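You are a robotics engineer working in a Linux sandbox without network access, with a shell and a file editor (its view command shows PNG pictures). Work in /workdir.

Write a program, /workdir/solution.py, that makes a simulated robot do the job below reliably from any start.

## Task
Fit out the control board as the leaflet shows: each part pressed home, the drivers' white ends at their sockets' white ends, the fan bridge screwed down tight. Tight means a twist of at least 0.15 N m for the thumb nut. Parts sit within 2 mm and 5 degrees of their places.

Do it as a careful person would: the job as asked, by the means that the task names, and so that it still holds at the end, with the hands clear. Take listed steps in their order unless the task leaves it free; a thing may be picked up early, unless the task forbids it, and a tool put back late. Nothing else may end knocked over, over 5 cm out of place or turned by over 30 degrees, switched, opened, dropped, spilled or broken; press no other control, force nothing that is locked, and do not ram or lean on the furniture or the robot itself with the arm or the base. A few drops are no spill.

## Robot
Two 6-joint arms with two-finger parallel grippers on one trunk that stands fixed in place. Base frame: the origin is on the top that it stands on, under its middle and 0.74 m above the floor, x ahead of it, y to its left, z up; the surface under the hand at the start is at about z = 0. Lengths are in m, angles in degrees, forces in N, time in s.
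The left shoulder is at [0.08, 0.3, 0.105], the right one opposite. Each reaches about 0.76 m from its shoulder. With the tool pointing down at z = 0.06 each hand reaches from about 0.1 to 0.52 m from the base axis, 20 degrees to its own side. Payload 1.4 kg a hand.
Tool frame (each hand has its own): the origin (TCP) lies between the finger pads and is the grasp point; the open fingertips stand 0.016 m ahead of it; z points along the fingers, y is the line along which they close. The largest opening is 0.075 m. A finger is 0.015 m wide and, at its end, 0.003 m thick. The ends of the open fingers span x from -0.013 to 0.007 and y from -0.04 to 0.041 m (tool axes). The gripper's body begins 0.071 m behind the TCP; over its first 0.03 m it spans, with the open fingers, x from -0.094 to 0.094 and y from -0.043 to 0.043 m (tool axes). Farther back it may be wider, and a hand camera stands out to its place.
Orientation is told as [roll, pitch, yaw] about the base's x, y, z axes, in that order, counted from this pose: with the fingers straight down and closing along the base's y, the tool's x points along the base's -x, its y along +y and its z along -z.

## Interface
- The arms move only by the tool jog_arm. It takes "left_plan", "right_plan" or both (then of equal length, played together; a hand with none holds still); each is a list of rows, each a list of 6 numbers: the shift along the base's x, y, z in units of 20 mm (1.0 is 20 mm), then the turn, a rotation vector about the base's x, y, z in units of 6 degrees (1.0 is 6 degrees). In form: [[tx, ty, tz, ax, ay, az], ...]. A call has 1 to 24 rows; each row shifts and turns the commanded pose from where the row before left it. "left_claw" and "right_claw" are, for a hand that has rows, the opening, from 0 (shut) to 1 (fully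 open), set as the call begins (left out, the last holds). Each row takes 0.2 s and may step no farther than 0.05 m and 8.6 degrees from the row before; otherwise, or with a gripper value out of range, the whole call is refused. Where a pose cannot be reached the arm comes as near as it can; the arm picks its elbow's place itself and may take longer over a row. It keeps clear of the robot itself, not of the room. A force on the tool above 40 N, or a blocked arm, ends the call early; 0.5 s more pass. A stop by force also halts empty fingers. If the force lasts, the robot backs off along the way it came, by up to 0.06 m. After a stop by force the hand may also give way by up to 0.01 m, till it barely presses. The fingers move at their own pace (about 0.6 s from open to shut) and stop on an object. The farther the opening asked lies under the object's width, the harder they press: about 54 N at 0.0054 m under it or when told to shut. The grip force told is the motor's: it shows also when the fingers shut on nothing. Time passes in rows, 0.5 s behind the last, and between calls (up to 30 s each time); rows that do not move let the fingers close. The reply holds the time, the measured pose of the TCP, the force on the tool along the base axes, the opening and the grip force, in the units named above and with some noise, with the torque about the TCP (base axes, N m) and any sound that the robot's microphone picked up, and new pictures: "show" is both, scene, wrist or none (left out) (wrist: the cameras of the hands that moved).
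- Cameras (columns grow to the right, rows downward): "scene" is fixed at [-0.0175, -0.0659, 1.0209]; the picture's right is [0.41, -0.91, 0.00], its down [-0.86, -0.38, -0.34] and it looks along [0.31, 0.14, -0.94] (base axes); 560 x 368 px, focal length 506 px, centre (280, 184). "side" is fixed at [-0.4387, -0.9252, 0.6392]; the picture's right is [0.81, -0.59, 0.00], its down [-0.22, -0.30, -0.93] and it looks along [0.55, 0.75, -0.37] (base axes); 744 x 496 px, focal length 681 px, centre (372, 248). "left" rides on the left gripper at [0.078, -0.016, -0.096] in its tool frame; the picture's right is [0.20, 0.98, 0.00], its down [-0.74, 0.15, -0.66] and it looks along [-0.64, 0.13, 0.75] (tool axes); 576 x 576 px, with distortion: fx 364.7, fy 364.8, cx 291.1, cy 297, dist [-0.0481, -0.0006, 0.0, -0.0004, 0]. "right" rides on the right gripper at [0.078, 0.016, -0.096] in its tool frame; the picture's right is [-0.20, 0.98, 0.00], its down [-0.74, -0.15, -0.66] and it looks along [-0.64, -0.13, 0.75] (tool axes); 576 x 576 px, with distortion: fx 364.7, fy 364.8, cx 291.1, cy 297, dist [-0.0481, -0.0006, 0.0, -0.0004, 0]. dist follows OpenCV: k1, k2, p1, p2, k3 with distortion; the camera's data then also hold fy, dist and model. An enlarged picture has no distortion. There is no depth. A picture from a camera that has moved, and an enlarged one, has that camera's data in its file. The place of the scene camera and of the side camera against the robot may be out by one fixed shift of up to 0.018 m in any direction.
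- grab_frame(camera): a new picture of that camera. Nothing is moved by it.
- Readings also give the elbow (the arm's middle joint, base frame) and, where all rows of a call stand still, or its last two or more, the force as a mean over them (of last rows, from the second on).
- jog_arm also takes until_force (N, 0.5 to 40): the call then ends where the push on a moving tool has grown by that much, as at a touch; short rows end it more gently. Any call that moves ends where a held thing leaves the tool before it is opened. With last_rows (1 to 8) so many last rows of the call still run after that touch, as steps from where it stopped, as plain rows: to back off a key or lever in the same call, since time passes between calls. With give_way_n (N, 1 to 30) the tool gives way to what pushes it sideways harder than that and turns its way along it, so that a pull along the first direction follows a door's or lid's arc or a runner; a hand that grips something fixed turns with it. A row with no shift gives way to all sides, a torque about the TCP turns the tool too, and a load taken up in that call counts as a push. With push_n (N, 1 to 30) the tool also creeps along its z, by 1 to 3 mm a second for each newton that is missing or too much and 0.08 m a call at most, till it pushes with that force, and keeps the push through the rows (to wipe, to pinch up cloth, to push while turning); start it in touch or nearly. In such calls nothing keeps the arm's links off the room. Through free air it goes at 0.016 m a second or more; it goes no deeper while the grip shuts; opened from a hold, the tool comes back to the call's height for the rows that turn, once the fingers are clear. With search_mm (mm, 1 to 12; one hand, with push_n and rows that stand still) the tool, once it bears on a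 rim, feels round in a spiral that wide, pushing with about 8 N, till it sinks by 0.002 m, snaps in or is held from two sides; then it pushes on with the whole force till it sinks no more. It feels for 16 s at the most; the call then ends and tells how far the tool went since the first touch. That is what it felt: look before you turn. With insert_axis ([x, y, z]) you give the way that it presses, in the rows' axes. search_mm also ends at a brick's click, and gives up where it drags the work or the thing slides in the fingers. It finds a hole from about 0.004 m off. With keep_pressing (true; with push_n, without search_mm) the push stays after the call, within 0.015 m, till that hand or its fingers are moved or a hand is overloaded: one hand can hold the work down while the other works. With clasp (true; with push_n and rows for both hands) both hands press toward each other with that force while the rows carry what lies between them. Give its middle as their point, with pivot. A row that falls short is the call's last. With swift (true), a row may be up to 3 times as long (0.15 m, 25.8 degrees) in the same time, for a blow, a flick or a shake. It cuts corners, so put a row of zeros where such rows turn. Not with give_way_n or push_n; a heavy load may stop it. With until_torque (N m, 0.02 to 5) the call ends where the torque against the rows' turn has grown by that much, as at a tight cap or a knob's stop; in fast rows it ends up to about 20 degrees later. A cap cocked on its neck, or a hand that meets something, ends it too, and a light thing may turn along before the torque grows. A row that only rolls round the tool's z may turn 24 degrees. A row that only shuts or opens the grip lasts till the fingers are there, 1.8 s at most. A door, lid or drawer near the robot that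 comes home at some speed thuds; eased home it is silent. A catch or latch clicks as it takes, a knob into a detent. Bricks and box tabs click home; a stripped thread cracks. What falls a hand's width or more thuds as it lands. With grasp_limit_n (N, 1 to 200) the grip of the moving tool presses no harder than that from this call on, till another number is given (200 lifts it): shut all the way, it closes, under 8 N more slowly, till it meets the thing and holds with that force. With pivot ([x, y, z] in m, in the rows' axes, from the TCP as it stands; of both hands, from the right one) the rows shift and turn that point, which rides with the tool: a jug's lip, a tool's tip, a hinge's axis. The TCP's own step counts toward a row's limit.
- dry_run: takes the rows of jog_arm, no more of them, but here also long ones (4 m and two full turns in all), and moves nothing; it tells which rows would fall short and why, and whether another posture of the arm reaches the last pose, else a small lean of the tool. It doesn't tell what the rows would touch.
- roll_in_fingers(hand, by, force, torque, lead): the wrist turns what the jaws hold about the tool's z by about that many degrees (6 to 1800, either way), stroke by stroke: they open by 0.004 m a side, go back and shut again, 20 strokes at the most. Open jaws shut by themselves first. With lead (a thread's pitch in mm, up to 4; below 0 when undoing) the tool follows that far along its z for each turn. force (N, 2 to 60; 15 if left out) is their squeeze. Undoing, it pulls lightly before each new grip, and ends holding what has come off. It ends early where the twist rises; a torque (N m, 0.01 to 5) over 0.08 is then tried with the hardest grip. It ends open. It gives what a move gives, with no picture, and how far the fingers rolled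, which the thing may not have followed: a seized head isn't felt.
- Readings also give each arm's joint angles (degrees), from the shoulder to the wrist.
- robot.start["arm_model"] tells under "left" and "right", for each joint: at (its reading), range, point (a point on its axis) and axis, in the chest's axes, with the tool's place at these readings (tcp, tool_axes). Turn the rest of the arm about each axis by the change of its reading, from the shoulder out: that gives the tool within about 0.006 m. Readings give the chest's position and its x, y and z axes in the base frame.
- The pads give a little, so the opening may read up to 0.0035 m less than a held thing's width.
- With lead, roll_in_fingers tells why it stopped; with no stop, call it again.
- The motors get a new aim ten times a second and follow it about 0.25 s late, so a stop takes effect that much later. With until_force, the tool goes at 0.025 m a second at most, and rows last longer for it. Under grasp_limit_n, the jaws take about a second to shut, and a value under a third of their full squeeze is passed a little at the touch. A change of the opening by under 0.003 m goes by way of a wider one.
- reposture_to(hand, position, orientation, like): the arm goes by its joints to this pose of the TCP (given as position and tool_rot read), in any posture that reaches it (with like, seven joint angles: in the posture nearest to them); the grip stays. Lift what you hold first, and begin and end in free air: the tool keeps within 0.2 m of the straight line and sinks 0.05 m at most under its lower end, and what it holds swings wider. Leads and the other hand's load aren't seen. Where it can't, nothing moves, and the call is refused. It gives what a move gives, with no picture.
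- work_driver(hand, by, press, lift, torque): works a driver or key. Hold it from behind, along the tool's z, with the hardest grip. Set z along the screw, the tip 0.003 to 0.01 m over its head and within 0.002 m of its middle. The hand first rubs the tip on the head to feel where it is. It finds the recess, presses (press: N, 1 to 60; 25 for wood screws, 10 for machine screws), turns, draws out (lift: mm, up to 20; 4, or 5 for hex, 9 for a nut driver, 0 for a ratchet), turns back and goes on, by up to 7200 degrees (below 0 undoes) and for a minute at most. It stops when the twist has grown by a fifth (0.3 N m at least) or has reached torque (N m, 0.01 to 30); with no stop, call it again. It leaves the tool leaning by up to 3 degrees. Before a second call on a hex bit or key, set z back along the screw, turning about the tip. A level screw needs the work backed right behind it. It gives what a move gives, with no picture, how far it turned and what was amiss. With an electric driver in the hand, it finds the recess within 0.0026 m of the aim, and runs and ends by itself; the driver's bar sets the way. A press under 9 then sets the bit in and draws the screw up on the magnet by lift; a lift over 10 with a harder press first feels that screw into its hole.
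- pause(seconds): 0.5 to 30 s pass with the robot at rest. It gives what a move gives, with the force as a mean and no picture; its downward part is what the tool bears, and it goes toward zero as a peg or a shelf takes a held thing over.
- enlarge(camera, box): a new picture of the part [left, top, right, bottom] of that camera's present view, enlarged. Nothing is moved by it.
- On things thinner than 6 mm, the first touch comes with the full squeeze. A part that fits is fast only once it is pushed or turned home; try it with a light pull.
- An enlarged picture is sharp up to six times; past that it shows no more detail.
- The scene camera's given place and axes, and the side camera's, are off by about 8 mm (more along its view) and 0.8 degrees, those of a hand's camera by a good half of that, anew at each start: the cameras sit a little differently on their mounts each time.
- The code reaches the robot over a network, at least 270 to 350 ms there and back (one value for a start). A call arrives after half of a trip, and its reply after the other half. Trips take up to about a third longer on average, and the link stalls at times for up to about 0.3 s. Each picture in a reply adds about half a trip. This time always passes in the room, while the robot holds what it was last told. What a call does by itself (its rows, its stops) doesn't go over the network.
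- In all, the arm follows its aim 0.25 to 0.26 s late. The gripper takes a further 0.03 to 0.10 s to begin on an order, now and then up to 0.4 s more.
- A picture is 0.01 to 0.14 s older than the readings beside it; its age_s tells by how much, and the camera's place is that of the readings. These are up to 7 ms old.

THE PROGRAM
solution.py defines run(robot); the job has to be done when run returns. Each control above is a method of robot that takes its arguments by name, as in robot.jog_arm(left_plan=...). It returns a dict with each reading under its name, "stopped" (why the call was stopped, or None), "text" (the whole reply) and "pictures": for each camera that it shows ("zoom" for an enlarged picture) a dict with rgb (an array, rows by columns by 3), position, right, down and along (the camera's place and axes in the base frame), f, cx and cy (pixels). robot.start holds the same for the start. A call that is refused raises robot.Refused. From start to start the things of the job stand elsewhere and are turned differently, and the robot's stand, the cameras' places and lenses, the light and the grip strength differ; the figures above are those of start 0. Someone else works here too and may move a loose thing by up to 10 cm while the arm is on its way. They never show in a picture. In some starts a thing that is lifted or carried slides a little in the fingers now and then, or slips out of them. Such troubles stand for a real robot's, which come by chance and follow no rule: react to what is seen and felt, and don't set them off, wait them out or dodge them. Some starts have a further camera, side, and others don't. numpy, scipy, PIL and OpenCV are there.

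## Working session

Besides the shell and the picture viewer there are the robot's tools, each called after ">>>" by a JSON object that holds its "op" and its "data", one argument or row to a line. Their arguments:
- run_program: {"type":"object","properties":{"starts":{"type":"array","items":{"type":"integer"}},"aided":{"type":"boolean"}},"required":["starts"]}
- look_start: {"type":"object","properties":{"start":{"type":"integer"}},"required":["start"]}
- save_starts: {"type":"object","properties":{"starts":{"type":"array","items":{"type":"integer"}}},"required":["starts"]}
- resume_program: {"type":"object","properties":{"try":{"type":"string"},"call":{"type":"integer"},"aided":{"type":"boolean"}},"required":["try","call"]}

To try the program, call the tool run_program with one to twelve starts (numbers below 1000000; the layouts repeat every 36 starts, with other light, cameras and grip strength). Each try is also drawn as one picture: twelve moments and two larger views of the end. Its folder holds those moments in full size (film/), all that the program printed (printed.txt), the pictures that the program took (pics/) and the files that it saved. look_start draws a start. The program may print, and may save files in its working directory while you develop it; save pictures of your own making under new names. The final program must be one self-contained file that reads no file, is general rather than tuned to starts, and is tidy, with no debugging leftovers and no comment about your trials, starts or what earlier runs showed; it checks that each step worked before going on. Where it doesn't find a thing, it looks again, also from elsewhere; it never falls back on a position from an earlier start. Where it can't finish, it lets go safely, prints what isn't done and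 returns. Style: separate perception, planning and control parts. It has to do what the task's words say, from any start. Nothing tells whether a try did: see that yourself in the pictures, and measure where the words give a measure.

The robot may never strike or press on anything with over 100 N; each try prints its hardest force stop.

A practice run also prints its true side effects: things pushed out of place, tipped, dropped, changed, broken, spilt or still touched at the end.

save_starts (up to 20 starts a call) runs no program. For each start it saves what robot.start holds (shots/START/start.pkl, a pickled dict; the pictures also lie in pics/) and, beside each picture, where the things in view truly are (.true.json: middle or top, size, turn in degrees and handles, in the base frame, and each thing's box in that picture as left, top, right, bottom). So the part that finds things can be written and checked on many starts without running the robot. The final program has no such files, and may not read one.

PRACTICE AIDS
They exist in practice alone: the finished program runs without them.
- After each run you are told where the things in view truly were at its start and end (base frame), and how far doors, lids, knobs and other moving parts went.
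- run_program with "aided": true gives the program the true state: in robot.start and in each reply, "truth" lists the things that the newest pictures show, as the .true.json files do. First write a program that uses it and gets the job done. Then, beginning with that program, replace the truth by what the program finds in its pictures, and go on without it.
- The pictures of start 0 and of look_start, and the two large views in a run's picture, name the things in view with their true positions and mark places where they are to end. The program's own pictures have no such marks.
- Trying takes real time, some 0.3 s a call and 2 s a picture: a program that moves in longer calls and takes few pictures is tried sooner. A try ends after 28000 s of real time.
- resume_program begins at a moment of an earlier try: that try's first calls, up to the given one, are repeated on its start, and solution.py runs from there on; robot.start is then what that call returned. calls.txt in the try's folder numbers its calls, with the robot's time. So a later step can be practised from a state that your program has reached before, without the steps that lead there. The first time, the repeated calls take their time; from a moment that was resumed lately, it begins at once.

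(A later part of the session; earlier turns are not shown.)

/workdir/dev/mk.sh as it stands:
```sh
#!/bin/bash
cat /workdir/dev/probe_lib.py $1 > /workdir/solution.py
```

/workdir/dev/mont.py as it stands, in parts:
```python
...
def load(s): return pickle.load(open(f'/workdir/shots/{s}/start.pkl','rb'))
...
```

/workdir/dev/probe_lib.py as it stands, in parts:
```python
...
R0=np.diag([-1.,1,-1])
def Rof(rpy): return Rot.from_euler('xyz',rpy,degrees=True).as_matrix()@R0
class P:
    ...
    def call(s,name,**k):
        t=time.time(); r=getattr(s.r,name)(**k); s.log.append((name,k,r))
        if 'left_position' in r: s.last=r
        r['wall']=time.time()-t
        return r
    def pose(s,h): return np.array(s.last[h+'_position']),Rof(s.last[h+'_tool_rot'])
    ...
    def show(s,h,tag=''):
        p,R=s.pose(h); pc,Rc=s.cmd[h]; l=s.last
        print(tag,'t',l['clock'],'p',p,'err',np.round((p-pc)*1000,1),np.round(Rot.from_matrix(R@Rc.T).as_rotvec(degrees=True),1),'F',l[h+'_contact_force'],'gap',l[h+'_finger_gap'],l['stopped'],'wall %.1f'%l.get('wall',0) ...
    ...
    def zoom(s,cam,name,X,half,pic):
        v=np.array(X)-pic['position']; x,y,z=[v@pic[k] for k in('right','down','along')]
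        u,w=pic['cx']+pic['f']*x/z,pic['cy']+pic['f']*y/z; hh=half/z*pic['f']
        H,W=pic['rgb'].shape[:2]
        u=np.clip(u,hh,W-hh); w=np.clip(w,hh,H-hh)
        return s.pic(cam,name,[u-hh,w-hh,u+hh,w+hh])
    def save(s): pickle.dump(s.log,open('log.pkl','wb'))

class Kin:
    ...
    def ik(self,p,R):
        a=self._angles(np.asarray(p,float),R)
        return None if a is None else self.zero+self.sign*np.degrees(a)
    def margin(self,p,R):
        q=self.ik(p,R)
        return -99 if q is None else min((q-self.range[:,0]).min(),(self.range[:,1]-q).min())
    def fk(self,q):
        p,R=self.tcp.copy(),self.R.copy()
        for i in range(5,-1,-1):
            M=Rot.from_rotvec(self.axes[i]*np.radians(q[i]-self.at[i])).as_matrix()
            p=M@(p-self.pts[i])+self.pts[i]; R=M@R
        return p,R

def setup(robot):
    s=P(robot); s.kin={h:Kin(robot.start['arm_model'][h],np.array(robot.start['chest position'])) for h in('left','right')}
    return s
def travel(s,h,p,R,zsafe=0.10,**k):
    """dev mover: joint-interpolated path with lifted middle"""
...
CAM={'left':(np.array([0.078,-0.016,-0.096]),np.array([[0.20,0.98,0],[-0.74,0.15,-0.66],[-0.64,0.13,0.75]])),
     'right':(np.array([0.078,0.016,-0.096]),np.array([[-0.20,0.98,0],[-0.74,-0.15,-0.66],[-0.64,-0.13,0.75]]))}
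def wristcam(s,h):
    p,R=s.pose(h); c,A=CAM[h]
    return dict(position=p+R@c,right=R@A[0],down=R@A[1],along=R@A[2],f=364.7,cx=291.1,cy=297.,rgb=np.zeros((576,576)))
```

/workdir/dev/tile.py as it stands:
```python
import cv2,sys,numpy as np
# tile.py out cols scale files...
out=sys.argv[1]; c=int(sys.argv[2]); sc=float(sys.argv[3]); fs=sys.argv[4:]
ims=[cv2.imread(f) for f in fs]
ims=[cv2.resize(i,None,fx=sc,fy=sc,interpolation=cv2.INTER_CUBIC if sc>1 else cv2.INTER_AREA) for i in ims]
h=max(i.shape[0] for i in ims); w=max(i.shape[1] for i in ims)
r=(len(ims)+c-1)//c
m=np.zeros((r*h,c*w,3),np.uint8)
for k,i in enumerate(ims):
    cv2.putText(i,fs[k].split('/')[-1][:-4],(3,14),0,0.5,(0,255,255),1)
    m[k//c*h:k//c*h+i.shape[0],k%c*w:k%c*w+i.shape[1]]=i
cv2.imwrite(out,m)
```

>>> {"op": "run_program", "data": {
  "starts": [0]
}}

```text
start 0: the program ran to its end; ended at 93 s after 65 calls; force stops 0; side effects: none; picture: runs/006_start0/film.png
truly, at the start (base frame, m): fan bridge middle [0.453, 0.127, 0.008], turned 101.0 degrees; stepper driver middle [0.291, 0.238, 0.017], turned 28.0 degrees; stepper driver middle [0.267, 0.121, 0.012], turned -52.0 degrees; stepper driver middle [0.182, 0.246, 0.012], turned 24.0 degrees; stepper driver middle [0.338, 0.126, 0.012], turned -175.0 degrees; terminal plug middle [0.501, -0.259, 0.012], turned 7.0 degrees; terminal plug middle [0.445, -0.151, 0.012], turned -171.0 degrees; blade fuse middle [0.474, -0.299, 0.002], turned -112.0 degrees; blade fuse middle [0.459, -0.068, 0.002], turned 24.0 degrees; plug-in relay middle [0.376, -0.153, 0.017], turned -44.0 degrees; thumb nut middle [0.123, -0.168, 0.011], turned 16.0 degrees; thumb nut middle [0.465, -0.009, 0.011], turned 38.0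 degrees; parts stand middle [0.29, -0.23, 0.008], turned -90.0 degrees; antistatic pad middle [0.286, 0.222, 0.003], turned -87.0 degrees; magnifying glass middle [0.57, 0.33, 0.009], turned 176.0 degrees; turntable platter middle [0.408, 0.465, 0.018], turned 20.0 degrees
truly, at the end (base frame, m): fan bridge middle [0.453, 0.127, 0.008], turned 101.0 degrees; stepper driver middle [0.283, 0.182, 0.017], turned 30.0 degrees; stepper driver middle [0.267, 0.121, 0.012], turned -52.0 degrees; stepper driver middle [0.182, 0.246, 0.012], turned 24.0 degrees; stepper driver middle [0.338, 0.126, 0.012], turned -175.0 degrees; terminal plug middle [0.501, -0.259, 0.012], turned 7.0 degrees; terminal plug middle [0.445, -0.151, 0.012], turned -171.0 degrees; blade fuse middle [0.474, -0.299, 0.002], turned -112.0 degrees; blade fuse middle [0.459, -0.068, 0.002], turned 24.0 degrees; plug-in relay middle [0.376, -0.153, 0.017], turned -44.0 degrees; thumb nut middle [0.123, -0.168, 0.011], turned 16.0 degrees; thumb nut middle [0.465, -0.009, 0.011], turned 38.0 degrees; antistatic pad middle [0.286, 0.222, 0.003], turned -87.0 degrees; planet gear middle [0.258, 0.401, 0.007], turned -24.0 degrees; parts stand middle [0.29, -0.23, 0.008], turned -90.0 degrees; planet gear middle [0.276, 0.476, 0.007], turned -46.0 degrees
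0.6 0.1] F [-4.5, -3.8, -2.2] gap 0.0747 None wall 0.8
      dq [ 0.24 -0.74  0.74  0.32 -0.54  0.14]
none t 56.4 p [ 0.3342 -0.0327  0.0672] err [-0.1  2.9 -5.6] [ 0.1  0.7 -0. ] F [3.4, 2.8, 0.3] gap 0.0747 None wall 1.1
      dq [ 0.11  1.04 -0.24 -0.32 -0.53  0.1 ]
none t 58.2 p [ 0.3273 -0.0263  0.067 ] err [ 1.2 -0.7 -3.5] [0.1 0.8 0.1] F [4.7, 4.0, 1.0] gap 0.0747 None wall 0.7
      dq [-0.41  0.76 -0.25  0.03 -0.6  -0.51]
joint6 t 60.4 p [ 0.327  -0.0306  0.0603] err [-0.6  0.3 -4. ] [-0.5  0.4  0.3] F [0.0, 0.4, -0.9] gap 0.0747 None wall 1.1
      dq [ 0.16  0.72 -0.14  0.04  0.12 -0.14]
joint6 t 63.2 p [ 0.3253 -0.0288  0.067 ] err [-0.2 -0.8 -4.8] [-0.6  0.5  0. ] F [-0.3, 0.1, -1.4] gap 0.0747 None wall 1.2
      dq [-0.02  0.72  0.06 -0.    0.12 -0.02]
joint6 t 66.0 p [ 0.3297 -0.0316  0.0744] err [-1.7 -0.2 -1.6] [-0.3  0.3  0.3] F [-0.7, -0.1, -1.0] gap 0.0747 None wall 1.2
      dq [ 0.17  0.15  0.18  0.1   0.03 -0.13]
joint6 t 68.7 p [ 0.3345 -0.0278  0.074 ] err [-1.3 -0.   2.2] [ 0.  -0.2  0.2] F [-1.1, -0.4, 0.4] gap 0.0747 None wall 1.4
      dq [ 0.18 -0.41  0.12  0.14  0.13 -0.02]
joint6 t 71.5 p [ 0.3316 -0.0307  0.0627] err [-0.7  0.6 -2.9] [-0.4  0.4  0.2] F [1.6, 2.4, 0.5] gap 0.0747 None wall 1.2
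      dq [ 0.16  0.65 -0.29  0.2   0.05 -0.04]
joint6 t 74.3 p [ 0.3309 -0.0308  0.065 ] err [-1.8 -1.1 -2.7] [-0.5  0.4  0.3] F [-1.4, -2.1, -1.5] gap 0.0747 None wall 1.3
      dq [ 0.12  0.24  0.32  0.07  0.12 -0.19]
joint10 t 77.8 p [ 0.3297 -0.0254  0.0731] err [-0.1 -0.1 -2.1] [-0.2  0.1 -0.1] F [0.3, 0.7, -1.1] gap 0.0747 None wall 1.7
      dq [ 0.03  0.19  0.19 -0.18  0.08  0.13]
joint10 t 80.9 p [ 0.3278 -0.0279  0.0644] err [-0.5  1.2 -3.5] [-0.4  0.3  0.3] F [4.1, 1.6, 0.3] gap 0.0747 None wall 2.2
      dq [ 0.24  0.72 -0.29  0.06  0.11 -0.06]
joint10 t 83.9 p [ 0.3298 -0.0312  0.0647] err [-1.3  0.7 -4. ] [-0.3  0.3  0.4] F [1.1, 0.3, -0.8] gap 0.0747 None wall 2.1
      dq [ 0.24  0.44  0.28 -0.29  0.04 -0.16]
joint10 t 87.0 p [ 0.333  -0.0331  0.07  ] err [-1.7  0.2 -1.5] [-0.3  0.1  0.4] F [1.2, 0.9, -0.5] gap 0.0747 None wall 2.2
      dq [ 0.27  0.06  0.26 -0.05  0.17 -0.13]
joint10 t 90.0 p [ 0.324  -0.0268  0.0706] err [-1.  -0.8 -2.8] [-0.5  0.4  0.2] F [0.6, -0.6, -0.8] gap 0.0747 None wall 1.7
      dq [ 0.07  0.41  0.08  0.14  0.11 -0.13]
joint10 t 93.1 p [ 0.3256 -0.0257  0.0649] err [-1.3 -0.2  0.2] [-0.1  0.1  0.1] F [-2.7, -0.5, -1.6] gap 0.0747 None wall 2.0
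      dq [ 0.11 -0.11  0.15  0.1   0.01  0.01]
```

```bash
cd /workdir; d=$(ls -d runs/* | tail -1); echo $d; python3 dev/tile.py tmp/a.png 5 0.65 $d/gw*.png $d/gn*.png $d/gs{0,1,2}.png; python3 dev/tile.py tmp/b.png 3 0.7 $d/left*.png $d/right*.png
```

```text
runs/006_start0
```

View /workdir/tmp/a.png

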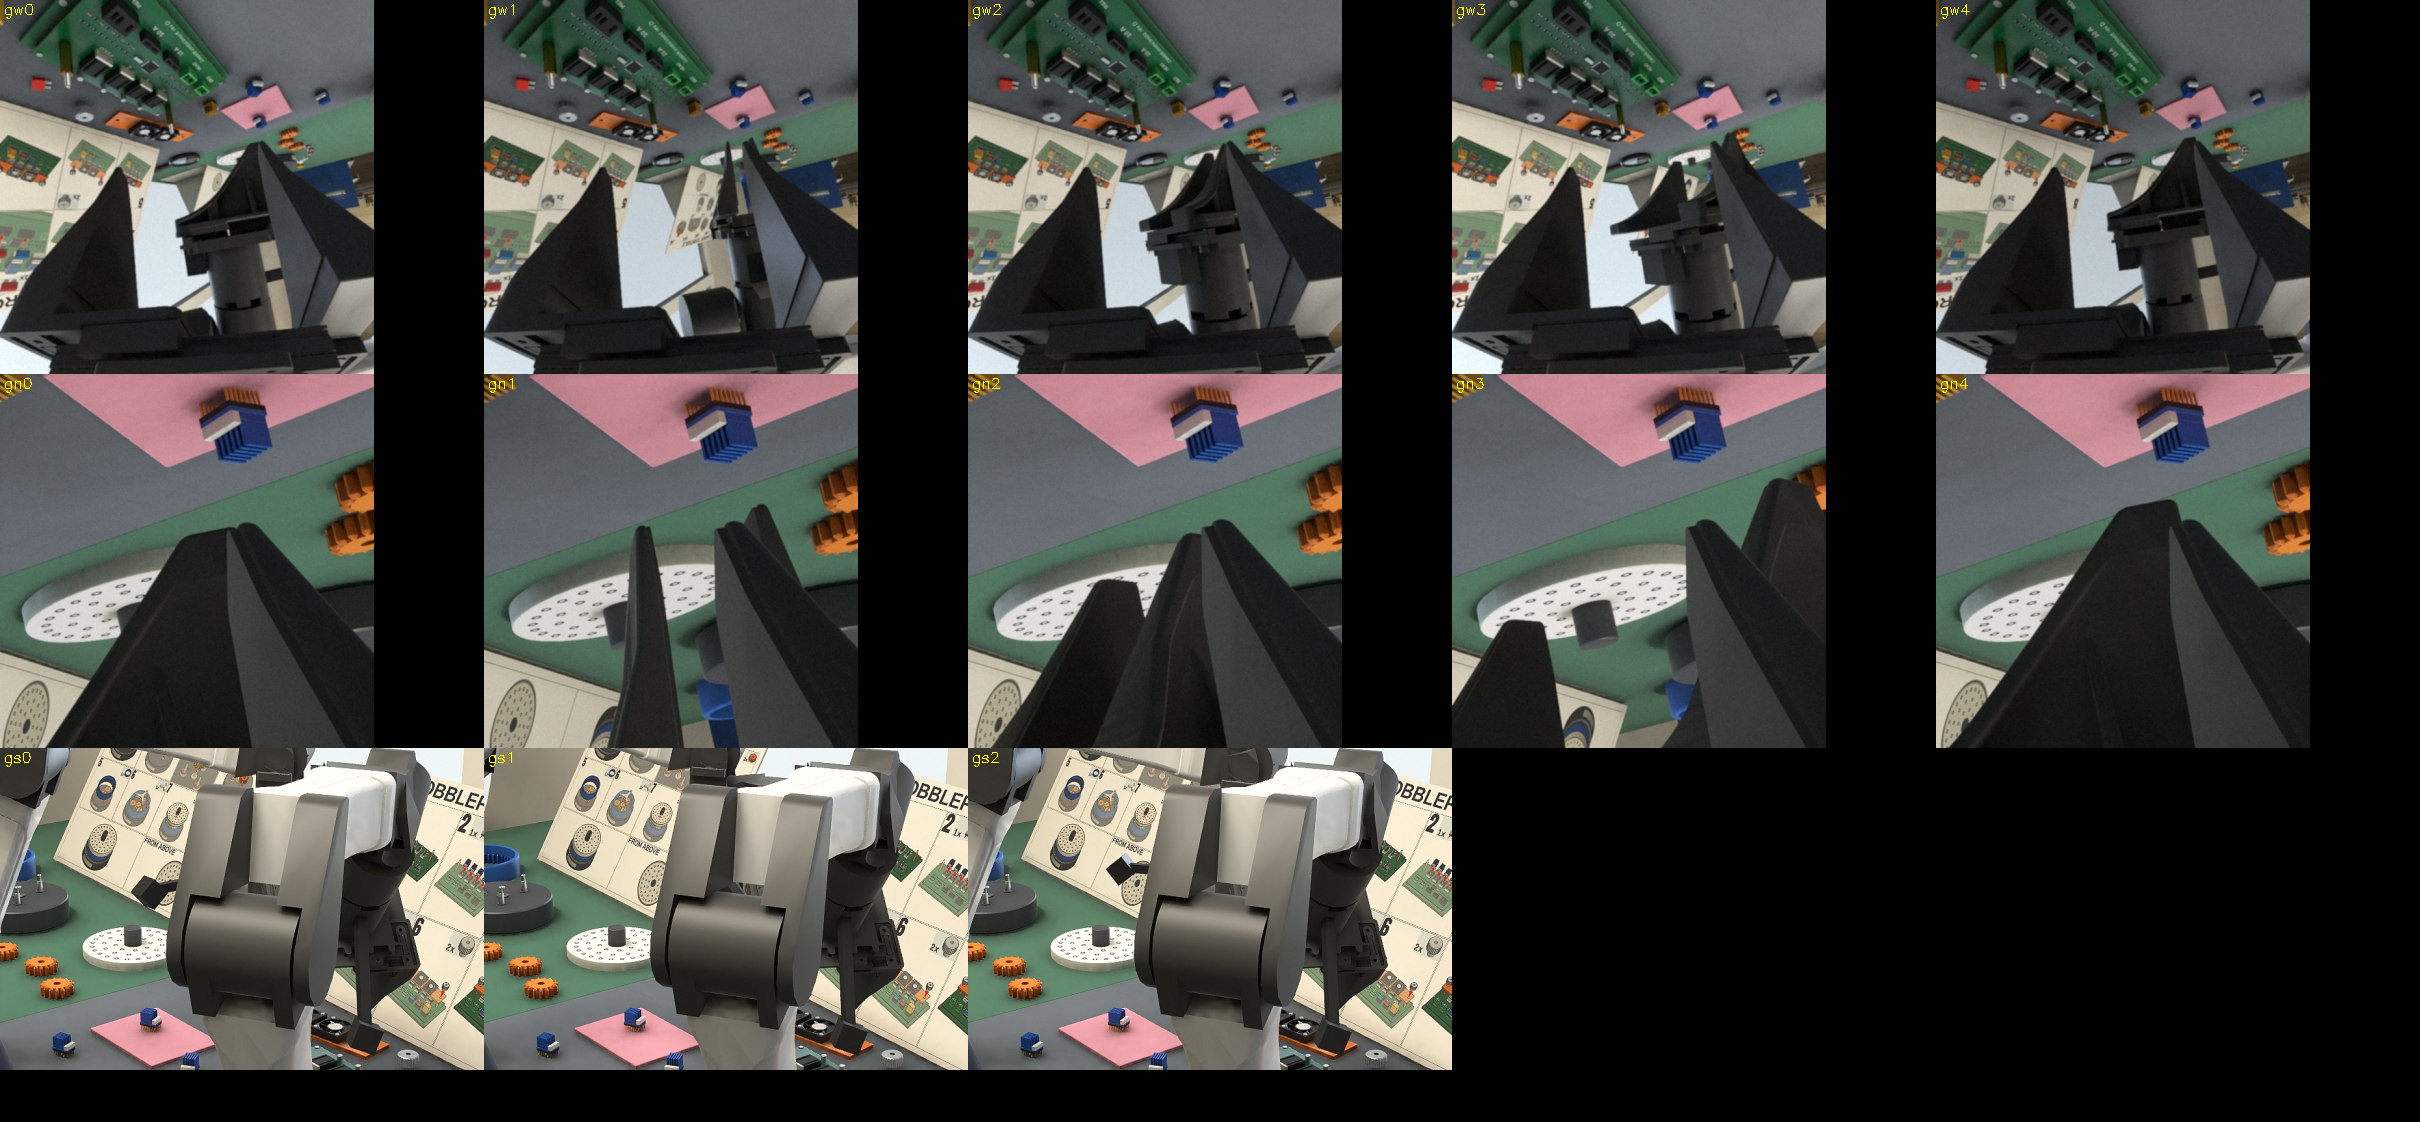

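View /workdir/tmp/b.png

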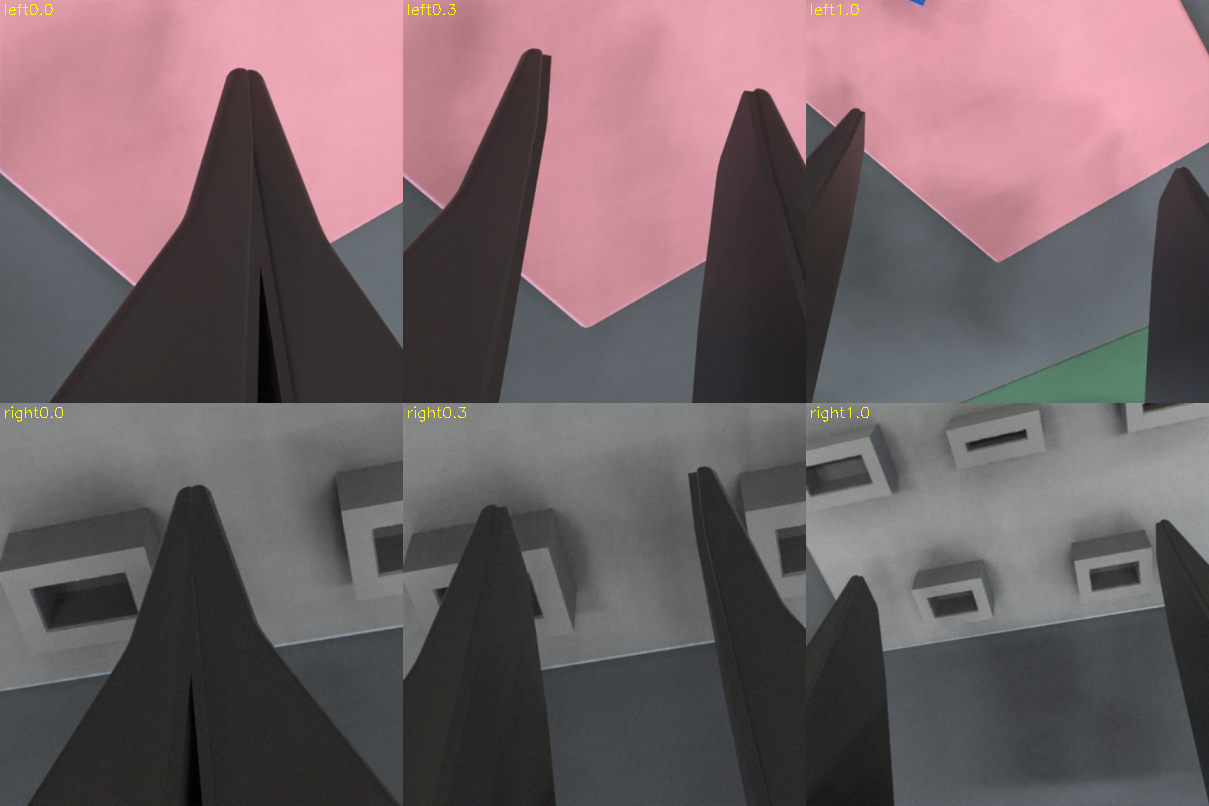

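```bash
cd /workdir; cat >> dev/probe_lib.py <<'E'
def jrows(s,h,qs,**k):
    kin=s.kin[h]; pc,Rc=s.cmd[h]; rows=[]
    for q in qs:
        pp,RR=kin.fk(q)
        rows.append([float(v) for v in list((pp-pc)/0.02)+list(Rot.from_matrix(RR@Rc.T).as_rotvec(degrees=True)/6)]); pc,Rc=pp,RR
    r=s.call('jog_arm',**{h+'_plan':rows},**k); s.cmd[h]=(pc,Rc); r['qcmd']=np.array(qs[-1]); r['q']=kin.ik(*s.pose(h)); r['tau']=tau(s,h)
    return r
def tau(s,h):
    kin=s.kin[h]; p,R=s.pose(h); q=kin.ik(p,R); p,R=kin.fk(q); out=[]
    F=np.array(s.last[h+'_contact_force']); T=np.array(s.last[h+'_torque'])
    for i in range(6):
        d=np.zeros(6); d[i]=0.01; p2,R2=kin.fk(q+d)
        out.append(((p2-p)@F+Rot.from_matrix(R2@R.T).as_rotvec()@T)/np.radians(0.01))
    return np.array(out)
E
cat > dev/p4.py <<'E'
def run(robot):
    np.set_printoptions(precision=2,suppress=True,linewidth=160,sign=' ')
    s=setup(robot); h='left'; kin=s.kin[h]
    travel(s,h,[0.35,0.03,0.08],R0)
    q0=kin.ik([0.35,0.03,0.08],R0); sg=np.array([1,1,-1,1,1,1.])
    def go(tag,qs):
        r=jrows(s,h,qs); r['tag']=tag; print(tag,r['q']-q0,'err',r['q']-r['qcmd'],'tau',r['tau'])
    go('pre',[q0-3*sg]); 
    for a in list(np.arange(-2.8,0.01,0.2)): go('step%.1f'%a,[q0+a*sg])
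    for a in list(np.arange(-0.2,-3.01,-0.2)): go('step%.1f'%a,[q0+a*sg])
    for n in(1,3,6):
      for rep in range(3):
        go('back',[q0-(3+rep*.3)*sg]); go(f'ramp{n}',[q0-(3+rep*.3)*sg*(1-(i+1)/n) for i in range(n)])
    for rep in range(4):
        A=np.array([1,2,1.5,1.5,1.5,1.5])*sg
        go('dith',[q0+A*a for a in [1,-.9,.8,-.7,.6,-.5,.4,-.3,0,0]])
    s.save()
E
dev/mk.sh dev/p4.py
```

```text
(no output)
```

>>> {"op": "run_program", "data": {
  "starts": [1,19]
}}

```text
start 1: the program ran to its end; ended at 70 s after 54 calls; force stops 0; side effects: none; picture: runs/007_start1/film.png
truly, at the start (base frame, m): fan bridge middle [0.417, 0.223, 0.008], turned -91.0 degrees; stepper driver middle [0.363, 0.326, 0.012], turned -123.0 degrees; stepper driver middle [0.165, 0.182, 0.017], turned -71.0 degrees; stepper driver middle [0.236, 0.225, 0.017], turned -33.0 degrees; stepper driver middle [0.337, 0.165, 0.012], turned -98.0 degrees; terminal plug middle [0.407, -0.206, 0.012], turned -2.0 degrees; terminal plug middle [0.252, -0.122, 0.012], turned 5.0 degrees; blade fuse middle [0.378, -0.15, 0.002], turned -152.0 degrees; blade fuse middle [0.379, -0.266, 0.002], turned 146.0 degrees; plug-in relay middle [0.25, -0.032, 0.017], turned -152.0 degrees; thumb nut middle [0.279, 0.089, 0.011], turned -145.0 degrees; thumb nut middle [0.371, -0.337, 0.011], turned -145.0 degrees; parts stand middle [0.29, -0.23, 0.008], turned -90.0 degrees; magnifying glass middle [0.57, 0.33, 0.009], turned 176.0 degrees; turntable platter middle [0.408, 0.465, 0.018], turned 20.0 degrees; scrap tray middle [0.275, -0.42, 0.014], turned -90.0 degrees
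truly, at the end (base frame, m): fan bridge middle [0.417, 0.223, 0.008], turned -91.0 degrees; stepper driver middle [0.363, 0.326, 0.012], turned -123.0 degrees; stepper driver middle [0.165, 0.182, 0.017], turned -71.0 degrees; stepper driver middle [0.236, 0.225, 0.017], turned -33.0 degrees; stepper driver middle [0.337, 0.165, 0.012], turned -98.0 degrees; terminal plug middle [0.407, -0.206, 0.012], turned -2.0 degrees; terminal plug middle [0.252, -0.122, 0.012], turned 5.0 degrees; blade fuse middle [0.378, -0.15, 0.002], turned -152.0 degrees; blade fuse middle [0.379, -0.266, 0.002], turned 146.0 degrees; plug-in relay middle [0.25, -0.032, 0.017], turned -152.0 degrees; thumb nut middle [0.279, 0.089, 0.011], turned -145.0 degrees; thumb nut middle [0.371, -0.337, 0.011], turned -145.0 degrees; parts stand middle [0.29, -0.23, 0.008], turned -90.0 degrees; scrap tray middle [0.275, -0.42, 0.014], turned -90.0 degrees; leaflet middle [0.572, -0.026, 0.133], turned -92.0 degrees; antistatic pad middle [0.218, 0.221, 0.003], turned -104.0 degrees
 0.31  1.23 -0.44  0.26  0.36  0.26] tau [-0.17 -1.06 -2.55 -1.94 -0.07  0.31]
ramp1 [-0.22 -1.23  1.13 -0.58 -0.22 -0.52] err [-0.22 -1.23  1.13 -0.58 -0.22 -0.52] tau [ 0.16  1.02  2.76  2.19  0.13 -0.31]
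back [-3.24 -2.55  3.37 -3.35 -2.99 -3.08] err [ 0.36  1.05 -0.23  0.25  0.61  0.52] tau [-0.09 -0.46 -2.39 -2.16 -0.08  0.33]
ramp1 [-0.32 -0.71  0.75 -0.43 -0.33 -0.52] err [-0.32 -0.71  0.75 -0.43 -0.33 -0.52] tau [ 0.19  0.85  1.96  1.51  0.04 -0.22]
back [-2.81 -2.18  2.88 -3.   -2.65 -2.87] err [ 0.19  0.82 -0.12 -0.    0.35  0.13] tau [-0.29 -0.58 -2.19 -1.84  0.01  0.27]
ramp3 [-0.34 -0.59  0.5  -0.35 -0.55 -0.53] err [-0.34 -0.59  0.5  -0.35 -0.55 -0.53] tau [ 0.14  0.14  1.33  1.32 -0.04 -0.19]
back [-2.9  -1.94  2.58 -2.98 -2.51 -2.76] err [ 0.4   1.36 -0.72  0.32  0.79  0.54] tau [-0.18 -0.72 -2.01 -1.61 -0.05  0.27]
ramp3 [-0.33 -0.73  0.46 -0.46 -0.44 -0.43] err [-0.33 -0.73  0.46 -0.46 -0.44 -0.43] tau [ 0.49  0.65  2.32  2.   -0.11 -0.2 ]
back [-3.26 -2.49  3.22 -3.5  -2.82 -3.22] err [ 0.34  1.11 -0.38  0.1   0.78  0.38] tau [-0.07 -0.38 -1.33 -1.1  -0.02  0.19]
ramp3 [-0.26 -0.73  0.74 -0.54 -0.34 -0.36] err [-0.26 -0.73  0.74 -0.54 -0.34 -0.36] tau [-0.2   0.51  1.88  1.68  0.18 -0.28]
back [-2.87 -1.66  2.49 -2.72 -2.58 -2.73] err [ 0.13  1.34 -0.51  0.28  0.42  0.27] tau [-0.25 -0.73 -2.75 -2.39 -0.02  0.34]
ramp6 [-0.37 -1.03  0.92 -0.77 -0.45 -0.27] err [-0.37 -1.03  0.92 -0.77 -0.45 -0.27] tau [-0.1   0.19  0.64  0.55  0.06 -0.13]
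back [-3.05 -1.98  2.89 -3.04 -2.78 -3.1 ] err [ 0.25  1.32 -0.41  0.26  0.52  0.2 ] tau [-0.14  0.23 -1.09 -1.32  0.05  0.25]
ramp6 [-0.28 -0.67  0.76 -0.41 -0.39 -0.18] err [-0.28 -0.67  0.76 -0.41 -0.39 -0.18] tau [-0.1   1.1   1.72  1.05  0.19 -0.22]
back [-3.04 -2.36  2.91 -3.23 -2.87 -3.19] err [ 0.56  1.24 -0.69  0.37  0.73  0.41] tau [ 0.38 -0.56 -1.67 -1.35 -0.22  0.26]
ramp6 [-0.28 -0.88  0.95 -0.52 -0.41 -0.48] err [-0.28 -0.88  0.95 -0.52 -0.41 -0.48] tau [-0.17  0.51  0.88  0.56  0.12 -0.14]
dith [-0.03 -0.11  0.36 -0.11  0.02 -0.23] err [-0.03 -0.11  0.36 -0.11  0.02 -0.23] tau [ 0.25  0.65  0.87  0.47 -0.02 -0.04]
dith [ 0.04 -0.1   0.42 -0.19  0.16 -0.26] err [ 0.04 -0.1   0.42 -0.19  0.16 -0.26] tau [ 0.37  0.53  1.5   1.21 -0.05 -0.13]
dith [-0.07  0.08  0.22 -0.23  0.08 -0.37] err [-0.07  0.08  0.22 -0.23  0.08 -0.37] tau [ 0.09  0.4   0.38  0.11  0.02 -0.  ]
dith [-0.1   0.07  0.2   0.01  0.03 -0.2 ] err [-0.1   0.07  0.2   0.01  0.03 -0.2 ] tau [ 0.2   0.73  1.29  0.9   0.07 -0.13]

start 19: the program ran to its end; ended at 74 s after 54 calls; force stops 0; side effects: none; picture: runs/007_start19/film.png
truly, at the start (base frame, m): fan bridge middle [0.325, 0.235, 0.008], turned -70.0 degrees; stepper driver middle [0.174, 0.265, 0.017], turned 52.0 degrees; stepper driver middle [0.124, 0.105, 0.012], turned -167.0 degrees; stepper driver middle [0.109, 0.172, 0.012], turned -59.0 degrees; stepper driver middle [0.404, 0.119, 0.012], turned 82.0 degrees; terminal plug middle [0.338, -0.155, 0.012], turned -86.0 degrees; terminal plug middle [0.127, -0.082, 0.012], turned 20.0 degrees; blade fuse middle [0.171, -0.055, 0.002], turned -48.0 degrees; blade fuse middle [0.214, -0.028, 0.002], turned -151.0 degrees; plug-in relay middle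 [0.166, -0.118, 0.017], turned -84.0 degrees; thumb nut middle [0.38, -0.332, 0.011], turned -28.0 degrees; thumb nut middle [0.414, -0.054, 0.011], turned 79.0 degrees; magnifying glass middle [0.52, 0.33, 0.009], turned 176.0 degrees; turntable platter middle [0.358, 0.465, 0.018], turned 20.0 degrees; parts stand middle [0.24, -0.23, 0.008], turned -90.0 degrees; antistatic pad middle [0.193, 0.23, 0.003], turned -75.0 degrees
truly, at the end (base frame, m): fan bridge middle [0.325, 0.235, 0.008], turned -70.0 degrees; stepper driver middle [0.174, 0.265, 0.017], turned 52.0 degrees; stepper driver middle [0.124, 0.105, 0.012], turned -167.0 degrees; stepper driver middle [0.109, 0.172, 0.012], turned -59.0 degrees; stepper driver middle [0.404, 0.119, 0.012], turned 82.0 degrees; terminal plug middle [0.338, -0.155, 0.012], turned -86.0 degrees; terminal plug middle [0.127, -0.082, 0.012], turned 20.0 degrees; blade fuse middle [0.171, -0.055, 0.002], turned -48.0 degrees; blade fuse middle [0.214, -0.028, 0.002], turned -151.0 degrees; plug-in relay middle [0.166, -0.118, 0.017], turned -84.0 degrees; thumb nut middle [0.38, -0.332, 0.011], turned -28.0 degrees; thumb nut middle [0.414, -0.054, 0.011], turned 79.0 degrees; leaflet middle [0.569, 0.009, 0.133], turned -91.0 degrees; parts stand middle [0.24, -0.23, 0.008], turned -90.0 degrees; scrap tray middle [0.225, -0.42, 0.014], turned -90.0 degrees; antistatic pad middle [0.193, 0.23, 0.003], turned -75.0 degrees
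 0.35  1.17 -0.5   0.41  0.59  0.4 ] tau [-0.07 -0.86 -2.42 -1.95 -0.09  0.34]
ramp1 [-0.31 -1.03  0.66 -0.3  -0.36 -0.51] err [-0.31 -1.03  0.66 -0.3  -0.36 -0.51] tau [ 0.22  0.27  0.87  0.71 -0.09 -0.13]
back [-3.27 -2.24  3.03 -3.26 -2.91 -3.21] err [ 0.33  1.36 -0.57  0.34  0.69  0.39] tau [-0.38 -0.07 -0.88 -0.85  0.08  0.19]
ramp1 [-0.39 -0.94  0.51 -0.23 -0.5  -0.49] err [-0.39 -0.94  0.51 -0.23 -0.5  -0.49] tau [ 0.2   1.07  2.8   2.22  0.1  -0.33]
back [-2.76 -1.7   2.56 -2.61 -2.69 -2.52] err [ 0.24  1.3  -0.44  0.39  0.31  0.48] tau [ 0.09  0.3  -0.34 -0.57  0.    0.17]
ramp3 [-0.13 -0.64  0.35  0.02 -0.17 -0.33] err [-0.13 -0.64  0.35  0.02 -0.17 -0.33] tau [ 0.05  1.35  2.92  2.18  0.15 -0.37]
back [-2.88 -2.56  3.52 -3.47 -2.75 -2.74] err [ 0.42  0.74  0.22 -0.17  0.55  0.56] tau [ 0.24 -0.36 -0.7  -0.47 -0.14  0.14]
ramp3 [-0.19 -0.71  0.75 -0.28 -0.45 -0.29] err [-0.19 -0.71  0.75 -0.28 -0.45 -0.29] tau [-0.03  1.23  2.7   1.99  0.16 -0.35]
back [-3.17 -2.83  3.65 -3.77 -3.06 -3.11] err [ 0.43  0.77  0.05 -0.17  0.54  0.49] tau [-0.14 -1.02 -2.64 -2.06 -0.1   0.32]
ramp3 [-0.24 -0.51  0.28 -0.02 -0.31 -0.34] err [-0.24 -0.51  0.28 -0.02 -0.31 -0.34] tau [ 0.    1.66  3.08  2.14  0.25 -0.35]
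back [-2.78 -1.68  2.2  -2.47 -2.66 -2.64] err [ 0.22  1.32 -0.8   0.53  0.34  0.36] tau [ 0.29  0.08 -0.33 -0.39 -0.07  0.15]
ramp6 [-0.41 -0.48  0.36 -0.16 -0.67 -0.6 ] err [-0.41 -0.48  0.36 -0.16 -0.67 -0.6 ] tau [-0.01  1.44  2.72  1.87  0.17 -0.34]
back [-2.91 -2.31  3.03 -3.05 -2.87 -2.86] err [ 0.39  0.99 -0.27  0.25  0.43  0.44] tau [-0.21 -0.75 -2.15 -1.73 -0.04  0.27]
ramp6 [-0.36 -0.67  0.67 -0.38 -0.33 -0.25] err [-0.36 -0.67  0.67 -0.38 -0.33 -0.25] tau [ 0.24  0.63  1.74  1.43  0.02 -0.16]
back [-3.39 -2.16  2.72 -2.97 -3.2  -3.42] err [ 0.21  1.44 -0.88  0.63  0.4   0.18] tau [-0.07 -0.07 -1.39 -1.42 -0.02  0.23]
ramp6 [-0.31 -0.72  0.64 -0.38 -0.41 -0.51] err [-0.31 -0.72  0.64 -0.38 -0.41 -0.51] tau [ 0.11  0.2   1.52  1.47  0.02 -0.22]
dith [ 0.    0.34 -0.24  0.17  0.17  0.1 ] err [ 0.    0.34 -0.24  0.17  0.17  0.1 ] tau [-0.1   0.32  0.65  0.45  0.1  -0.09]
dith [-0.08  0.13  0.4  -0.12  0.04  0.02] err [-0.08  0.13  0.4  -0.12  0.04  0.02] tau [ 0.02  0.68  1.32  0.92  0.13 -0.16]
dith [-0.08  0.03  0.54 -0.28  0.03 -0.08] err [-0.08  0.03  0.54 -0.28  0.03 -0.08] tau [ 0.04  0.22 -0.15 -0.32 -0.02  0.05]
dith [-0.04  0.22 -0.01 -0.21  0.   -0.04] err [-0.04  0.22 -0.01 -0.21  0.   -0.04] tau [ 0.08  0.1   0.26  0.21 -0.    0.  ]
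```

```bash
cd /workdir; cat > dev/plotj.py <<'E'
import pickle,sys,numpy as np,cv2
im=np.full((1200,1500,3),255,np.uint8)
for k,d in enumerate(sys.argv[1:]):
    L=[e[2] for e in pickle.load(open(d+'/log.pkl','rb')) if 'tag' in e[2]]
    err=np.array([r['q']-r['qcmd'] for r in L]); tau=np.array([r['tau'] for r in L])
    for j in range(6):
        A=np.c_[err[:,j],np.ones(len(L))]; c=np.linalg.lstsq(A,tau[:,j],rcond=None)[0]
        print(d,j,'kp %.1f offset deg %.2f resid deg %.2f'%(c[0]*57.3,-c[1]/c[0],np.std(A@c-tau[:,j])/c[0]))
        y0=100+200*j
        for v in(-1,-.5,0,.5,1): cv2.line(im,(0,int(y0-v*80)),(1500,int(y0-v*80)),(200,200,200) if v else (0,0,0))
        pts=np.array([(20+i*26,y0-err[i,j]*80) for i in range(len(L))],np.int32)
        cv2.polylines(im,[pts],False,[(255,0,0),(0,0,255)][k])
        for p in pts: cv2.circle(im,tuple(map(int,p)),3,[(255,0,0),(0,0,255)][k],-1)
    for i,r in enumerate(L): cv2.putText(im,r['tag'][:1]+r['tag'][4:],(10+i*26,12+12*(i%2)),0,.35,(0,0,0))
cv2.imwrite('tmp/a.png',im)
E
python3 dev/plotj.py runs/007_start1 runs/007_start19
```

```text
runs/007_start1 0 kp 0.3 offset deg -5.11 resid deg 43.47
runs/007_start1 1 kp -35.0 offset deg 0.45 resid deg -0.70
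runs/007_start1 2 kp 100.7 offset deg 0.09 resid deg 0.70
runs/007_start1 3 kp -133.1 offset deg -0.10 resid deg -0.42
runs/007_start1 4 kp -8.5 offset deg 0.20 resid deg -0.65
runs/007_start1 5 kp 25.7 offset deg -0.06 resid deg 0.20
runs/007_start19 0 kp 2.2 offset deg -1.56 resid deg 5.24
runs/007_start19 1 kp -36.6 offset deg 0.66 resid deg -0.72
runs/007_start19 2 kp 126.7 offset deg -0.31 resid deg 0.50
runs/007_start19 3 kp -126.0 offset deg 0.25 resid deg -0.46
runs/007_start19 4 kp -9.4 offset deg 0.02 resid deg -0.58
runs/007_start19 5 kp 26.5 offset deg 0.04 resid deg 0.23
```

View /workdir/tmp/a.png

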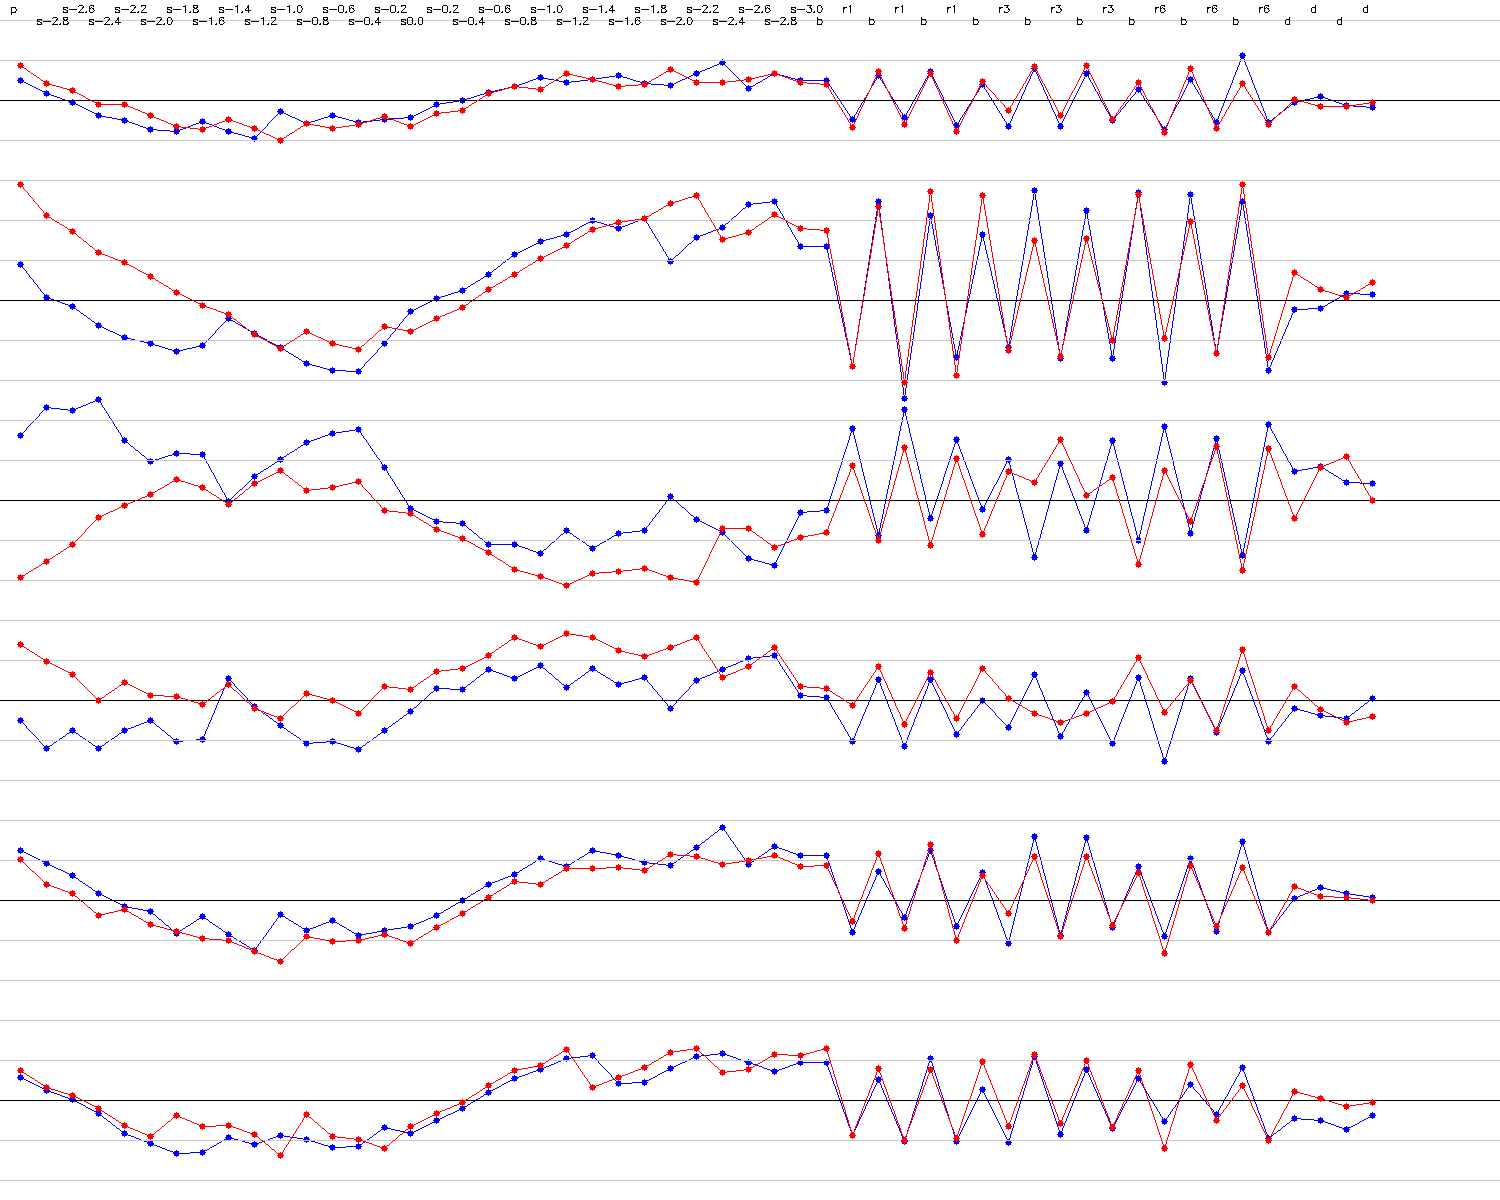

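```bash
cd /workdir
cat > dev/p5.py <<'E'
def run(robot):
    s=setup(robot)
    X=np.array([0.25,0.07,0.17])
    R=Rof([0,-62,70]); c,A=CAM['right']
    ray=A.T@np.array([0,-0.42,1.]); ray/=np.linalg.norm(ray); d=R@ray; print(d)
    p=X+[0,0,0.0]-d*0.27-R@c
    travel(s,'right',p,R,right_claw=0.); s.show('right')
    cam=wristcam(s,'right'); v=X-cam['position']; v/=np.linalg.norm(v); az=np.degrees(np.arctan2(v[1],v[0])); el=np.degrees(np.arcsin(v[2])); print(az,el)
    # tool y / x toward the camera
    for j,(yaw,claw) in enumerate([(az-90,0.0),(az-90,0.3),(az-180,0.3),(az-180,0.0),(az-135,0.3)]):
        Rl=Rot.from_rotvec(np.cross(v,[0,0,1])/np.linalg.norm(v[:2])*el,degrees=True).as_matrix()@Rof([0,0,yaw])
        if s.kin['left'].margin(X,Rl)<0: print('skip',j); continue
        travel(s,'left',X,Rl,left_claw=claw); s.show('left')
        s.zoom('right',f'gw{j}',X-Rl[:,2]*0.04,0.11,wristcam(s,'right'))
        s.zoom('right',f'gn{j}',X,0.036,wristcam(s,'right'))
    travel(s,'left',[0.33,0.3,0.14],R0,left_claw=1.)
    travel(s,'right',[0.3,-0.2,0.14],R0,right_claw=1.)
    T=robot.start['truth']
    for i,t in enumerate(T):
        n=t['name']
        if n not in('thumb nut','fan bridge','parts stand'): continue
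        X=np.array(t['centre']); h='left' if X[1]>0.03 else 'right'
        az=np.degrees(np.arctan2(X[1]-(0.3 if h=='left' else -0.3),X[0]-0.06))
        for j,(yaw,pitch) in enumerate([(-80,-10),(-50,-45),(0,-15),(50,-45),(80,-10)]):
            R=Rof([0,pitch,az+yaw]); p=X-R@np.array([0.025,0,0.075 if n=='thumb nut' else 0.1])
            if s.kin[h].margin(p,R)<2 or (X[0]>.44 and abs(yaw)>70): continue
            travel(s,h,p,R,zsafe=0.08)
            pic=s.zoom(h,f"{n.split()[-1]}{i}_{j}",X,0.032 if n=='thumb nut' else 0.1,wristcam(s,h)); pic['truth']=t
        travel(s,h,[0.33,0.3 if h=='left' else -0.3,0.12],R0)
    s.save()
E
dev/mk.sh dev/p5.py
```

```text
(no output)
```

>>> {"op": "run_program", "data": {
  "starts": [1],
  "aided": true
}}

```text
start 1: the program ran to its end; ended at 101 s after 62 calls; force stops 0; side effects: none; picture: runs/008_start1/film.png
truly, at the start (base frame, m): fan bridge middle [0.417, 0.223, 0.008], turned -91.0 degrees; stepper driver middle [0.363, 0.326, 0.012], turned -123.0 degrees; stepper driver middle [0.165, 0.182, 0.017], turned -71.0 degrees; stepper driver middle [0.236, 0.225, 0.017], turned -33.0 degrees; stepper driver middle [0.337, 0.165, 0.012], turned -98.0 degrees; terminal plug middle [0.407, -0.206, 0.012], turned -2.0 degrees; terminal plug middle [0.252, -0.122, 0.012], turned 5.0 degrees; blade fuse middle [0.378, -0.15, 0.002], turned -152.0 degrees; blade fuse middle [0.379, -0.266, 0.002], turned 146.0 degrees; plug-in relay middle [0.25, -0.032, 0.017], turned -152.0 degrees; thumb nut middle [0.279, 0.089, 0.011], turned -145.0 degrees; thumb nut middle [0.371, -0.337, 0.011], turned -145.0 degrees; parts stand middle [0.29, -0.23, 0.008], turned -90.0 degrees; magnifying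 glass middle [0.57, 0.33, 0.009], turned 176.0 degrees; turntable platter middle [0.408, 0.465, 0.018], turned 20.0 degrees; scrap tray middle [0.275, -0.42, 0.014], turned -90.0 degrees
truly, at the end (base frame, m): fan bridge middle [0.417, 0.223, 0.008], turned -91.0 degrees; stepper driver middle [0.363, 0.326, 0.012], turned -123.0 degrees; stepper driver middle [0.165, 0.182, 0.017], turned -71.0 degrees; stepper driver middle [0.236, 0.225, 0.017], turned -33.0 degrees; stepper driver middle [0.337, 0.165, 0.012], turned -98.0 degrees; terminal plug middle [0.407, -0.206, 0.012], turned -2.0 degrees; terminal plug middle [0.252, -0.122, 0.012], turned 5.0 degrees; blade fuse middle [0.378, -0.15, 0.002], turned -152.0 degrees; blade fuse middle [0.379, -0.266, 0.002], turned 146.0 degrees; plug-in relay middle [0.25, -0.032, 0.017], turned -152.0 degrees; thumb nut middle [0.279, 0.089, 0.011], turned -145.0 degrees; thumb nut middle [0.371, -0.337, 0.011], turned -145.0 degrees; parts stand middle [0.29, -0.23, 0.008], turned -90.0 degrees; planet gear middle [0.258, 0.401, 0.007], turned -24.0 degrees; scrap tray middle [0.275, -0.42, 0.014], turned -90.0 degrees; antistatic pad middle [0.218, 0.221, 0.003], turned -104.0 degrees
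[ 0.39419106  0.90177127 -0.17726246]
 t 3.4 p [ 0.198  -0.0641  0.2425] err [-2.1  0.8  0.8] [-0.1  0.6 -0.1] F [1.7, 0.1, 3.0] gap 0.0 None wall 2.3
65.79820371820657 -10.536718896186848
 t 5.8 p [0.2494 0.0729 0.1656] err [-0.6  2.9 -4.4] [ 0.2 -0.3  0. ] F [-1.2, 1.6, -2.1] gap 0.0 None wall 1.9
 t 8.3 p [0.2493 0.0727 0.167 ] err [-0.7  2.7 -3. ] [ 0.2 -0.3 -0.1] F [-1.7, 2.0, -1.7] gap 0.0221 None wall 1.2
 t 12.6 p [0.2505 0.0697 0.1684] err [ 0.5 -0.3 -1.6] [0.2 0.4 0.4] F [2.0, -3.1, 2.4] gap 0.0221 None wall 2.8
 t 15.0 p [0.2499 0.0702 0.1683] err [-0.1  0.2 -1.7] [0.2 0.3 0.3] F [1.6, -2.6, 1.8] gap 0.0 None wall 1.2
 t 18.2 p [0.2477 0.0701 0.1691] err [-2.3  0.1 -0.9] [-0.1 -0.5 -0.7] F [-3.2, 2.9, -2.0] gap 0.0221 None wall 1.6
```

```bash
cd /workdir; d=$(ls -d runs/* | tail -1); echo $d; ls $d; python3 dev/tile.py tmp/a.png 4 0.85 $d/gw{0,1,2,3}.png $d/gn{0,1,2,3}.png
```

```text
runs/008_start1
bridge0_0.png
bridge0_1.png
bridge0_2.png
bridge0_3.png
bridge0_4.png
calls.txt
film
film.png
gn0.png
gn1.png
gn2.png
gn3.png
gn4.png
gw0.png
gw1.png
gw2.png
gw3.png
gw4.png
log.pkl
nut10_0.png
nut10_1.png
nut10_2.png
nut10_3.png
nut10_4.png
nut11_0.png
nut11_1.png
nut11_2.png
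nut11_3.png
nut11_4.png
pics
printed.txt
solution.py
stand12_0.png
stand12_1.png
stand12_2.png
stand12_3.png
stand12_4.png
```

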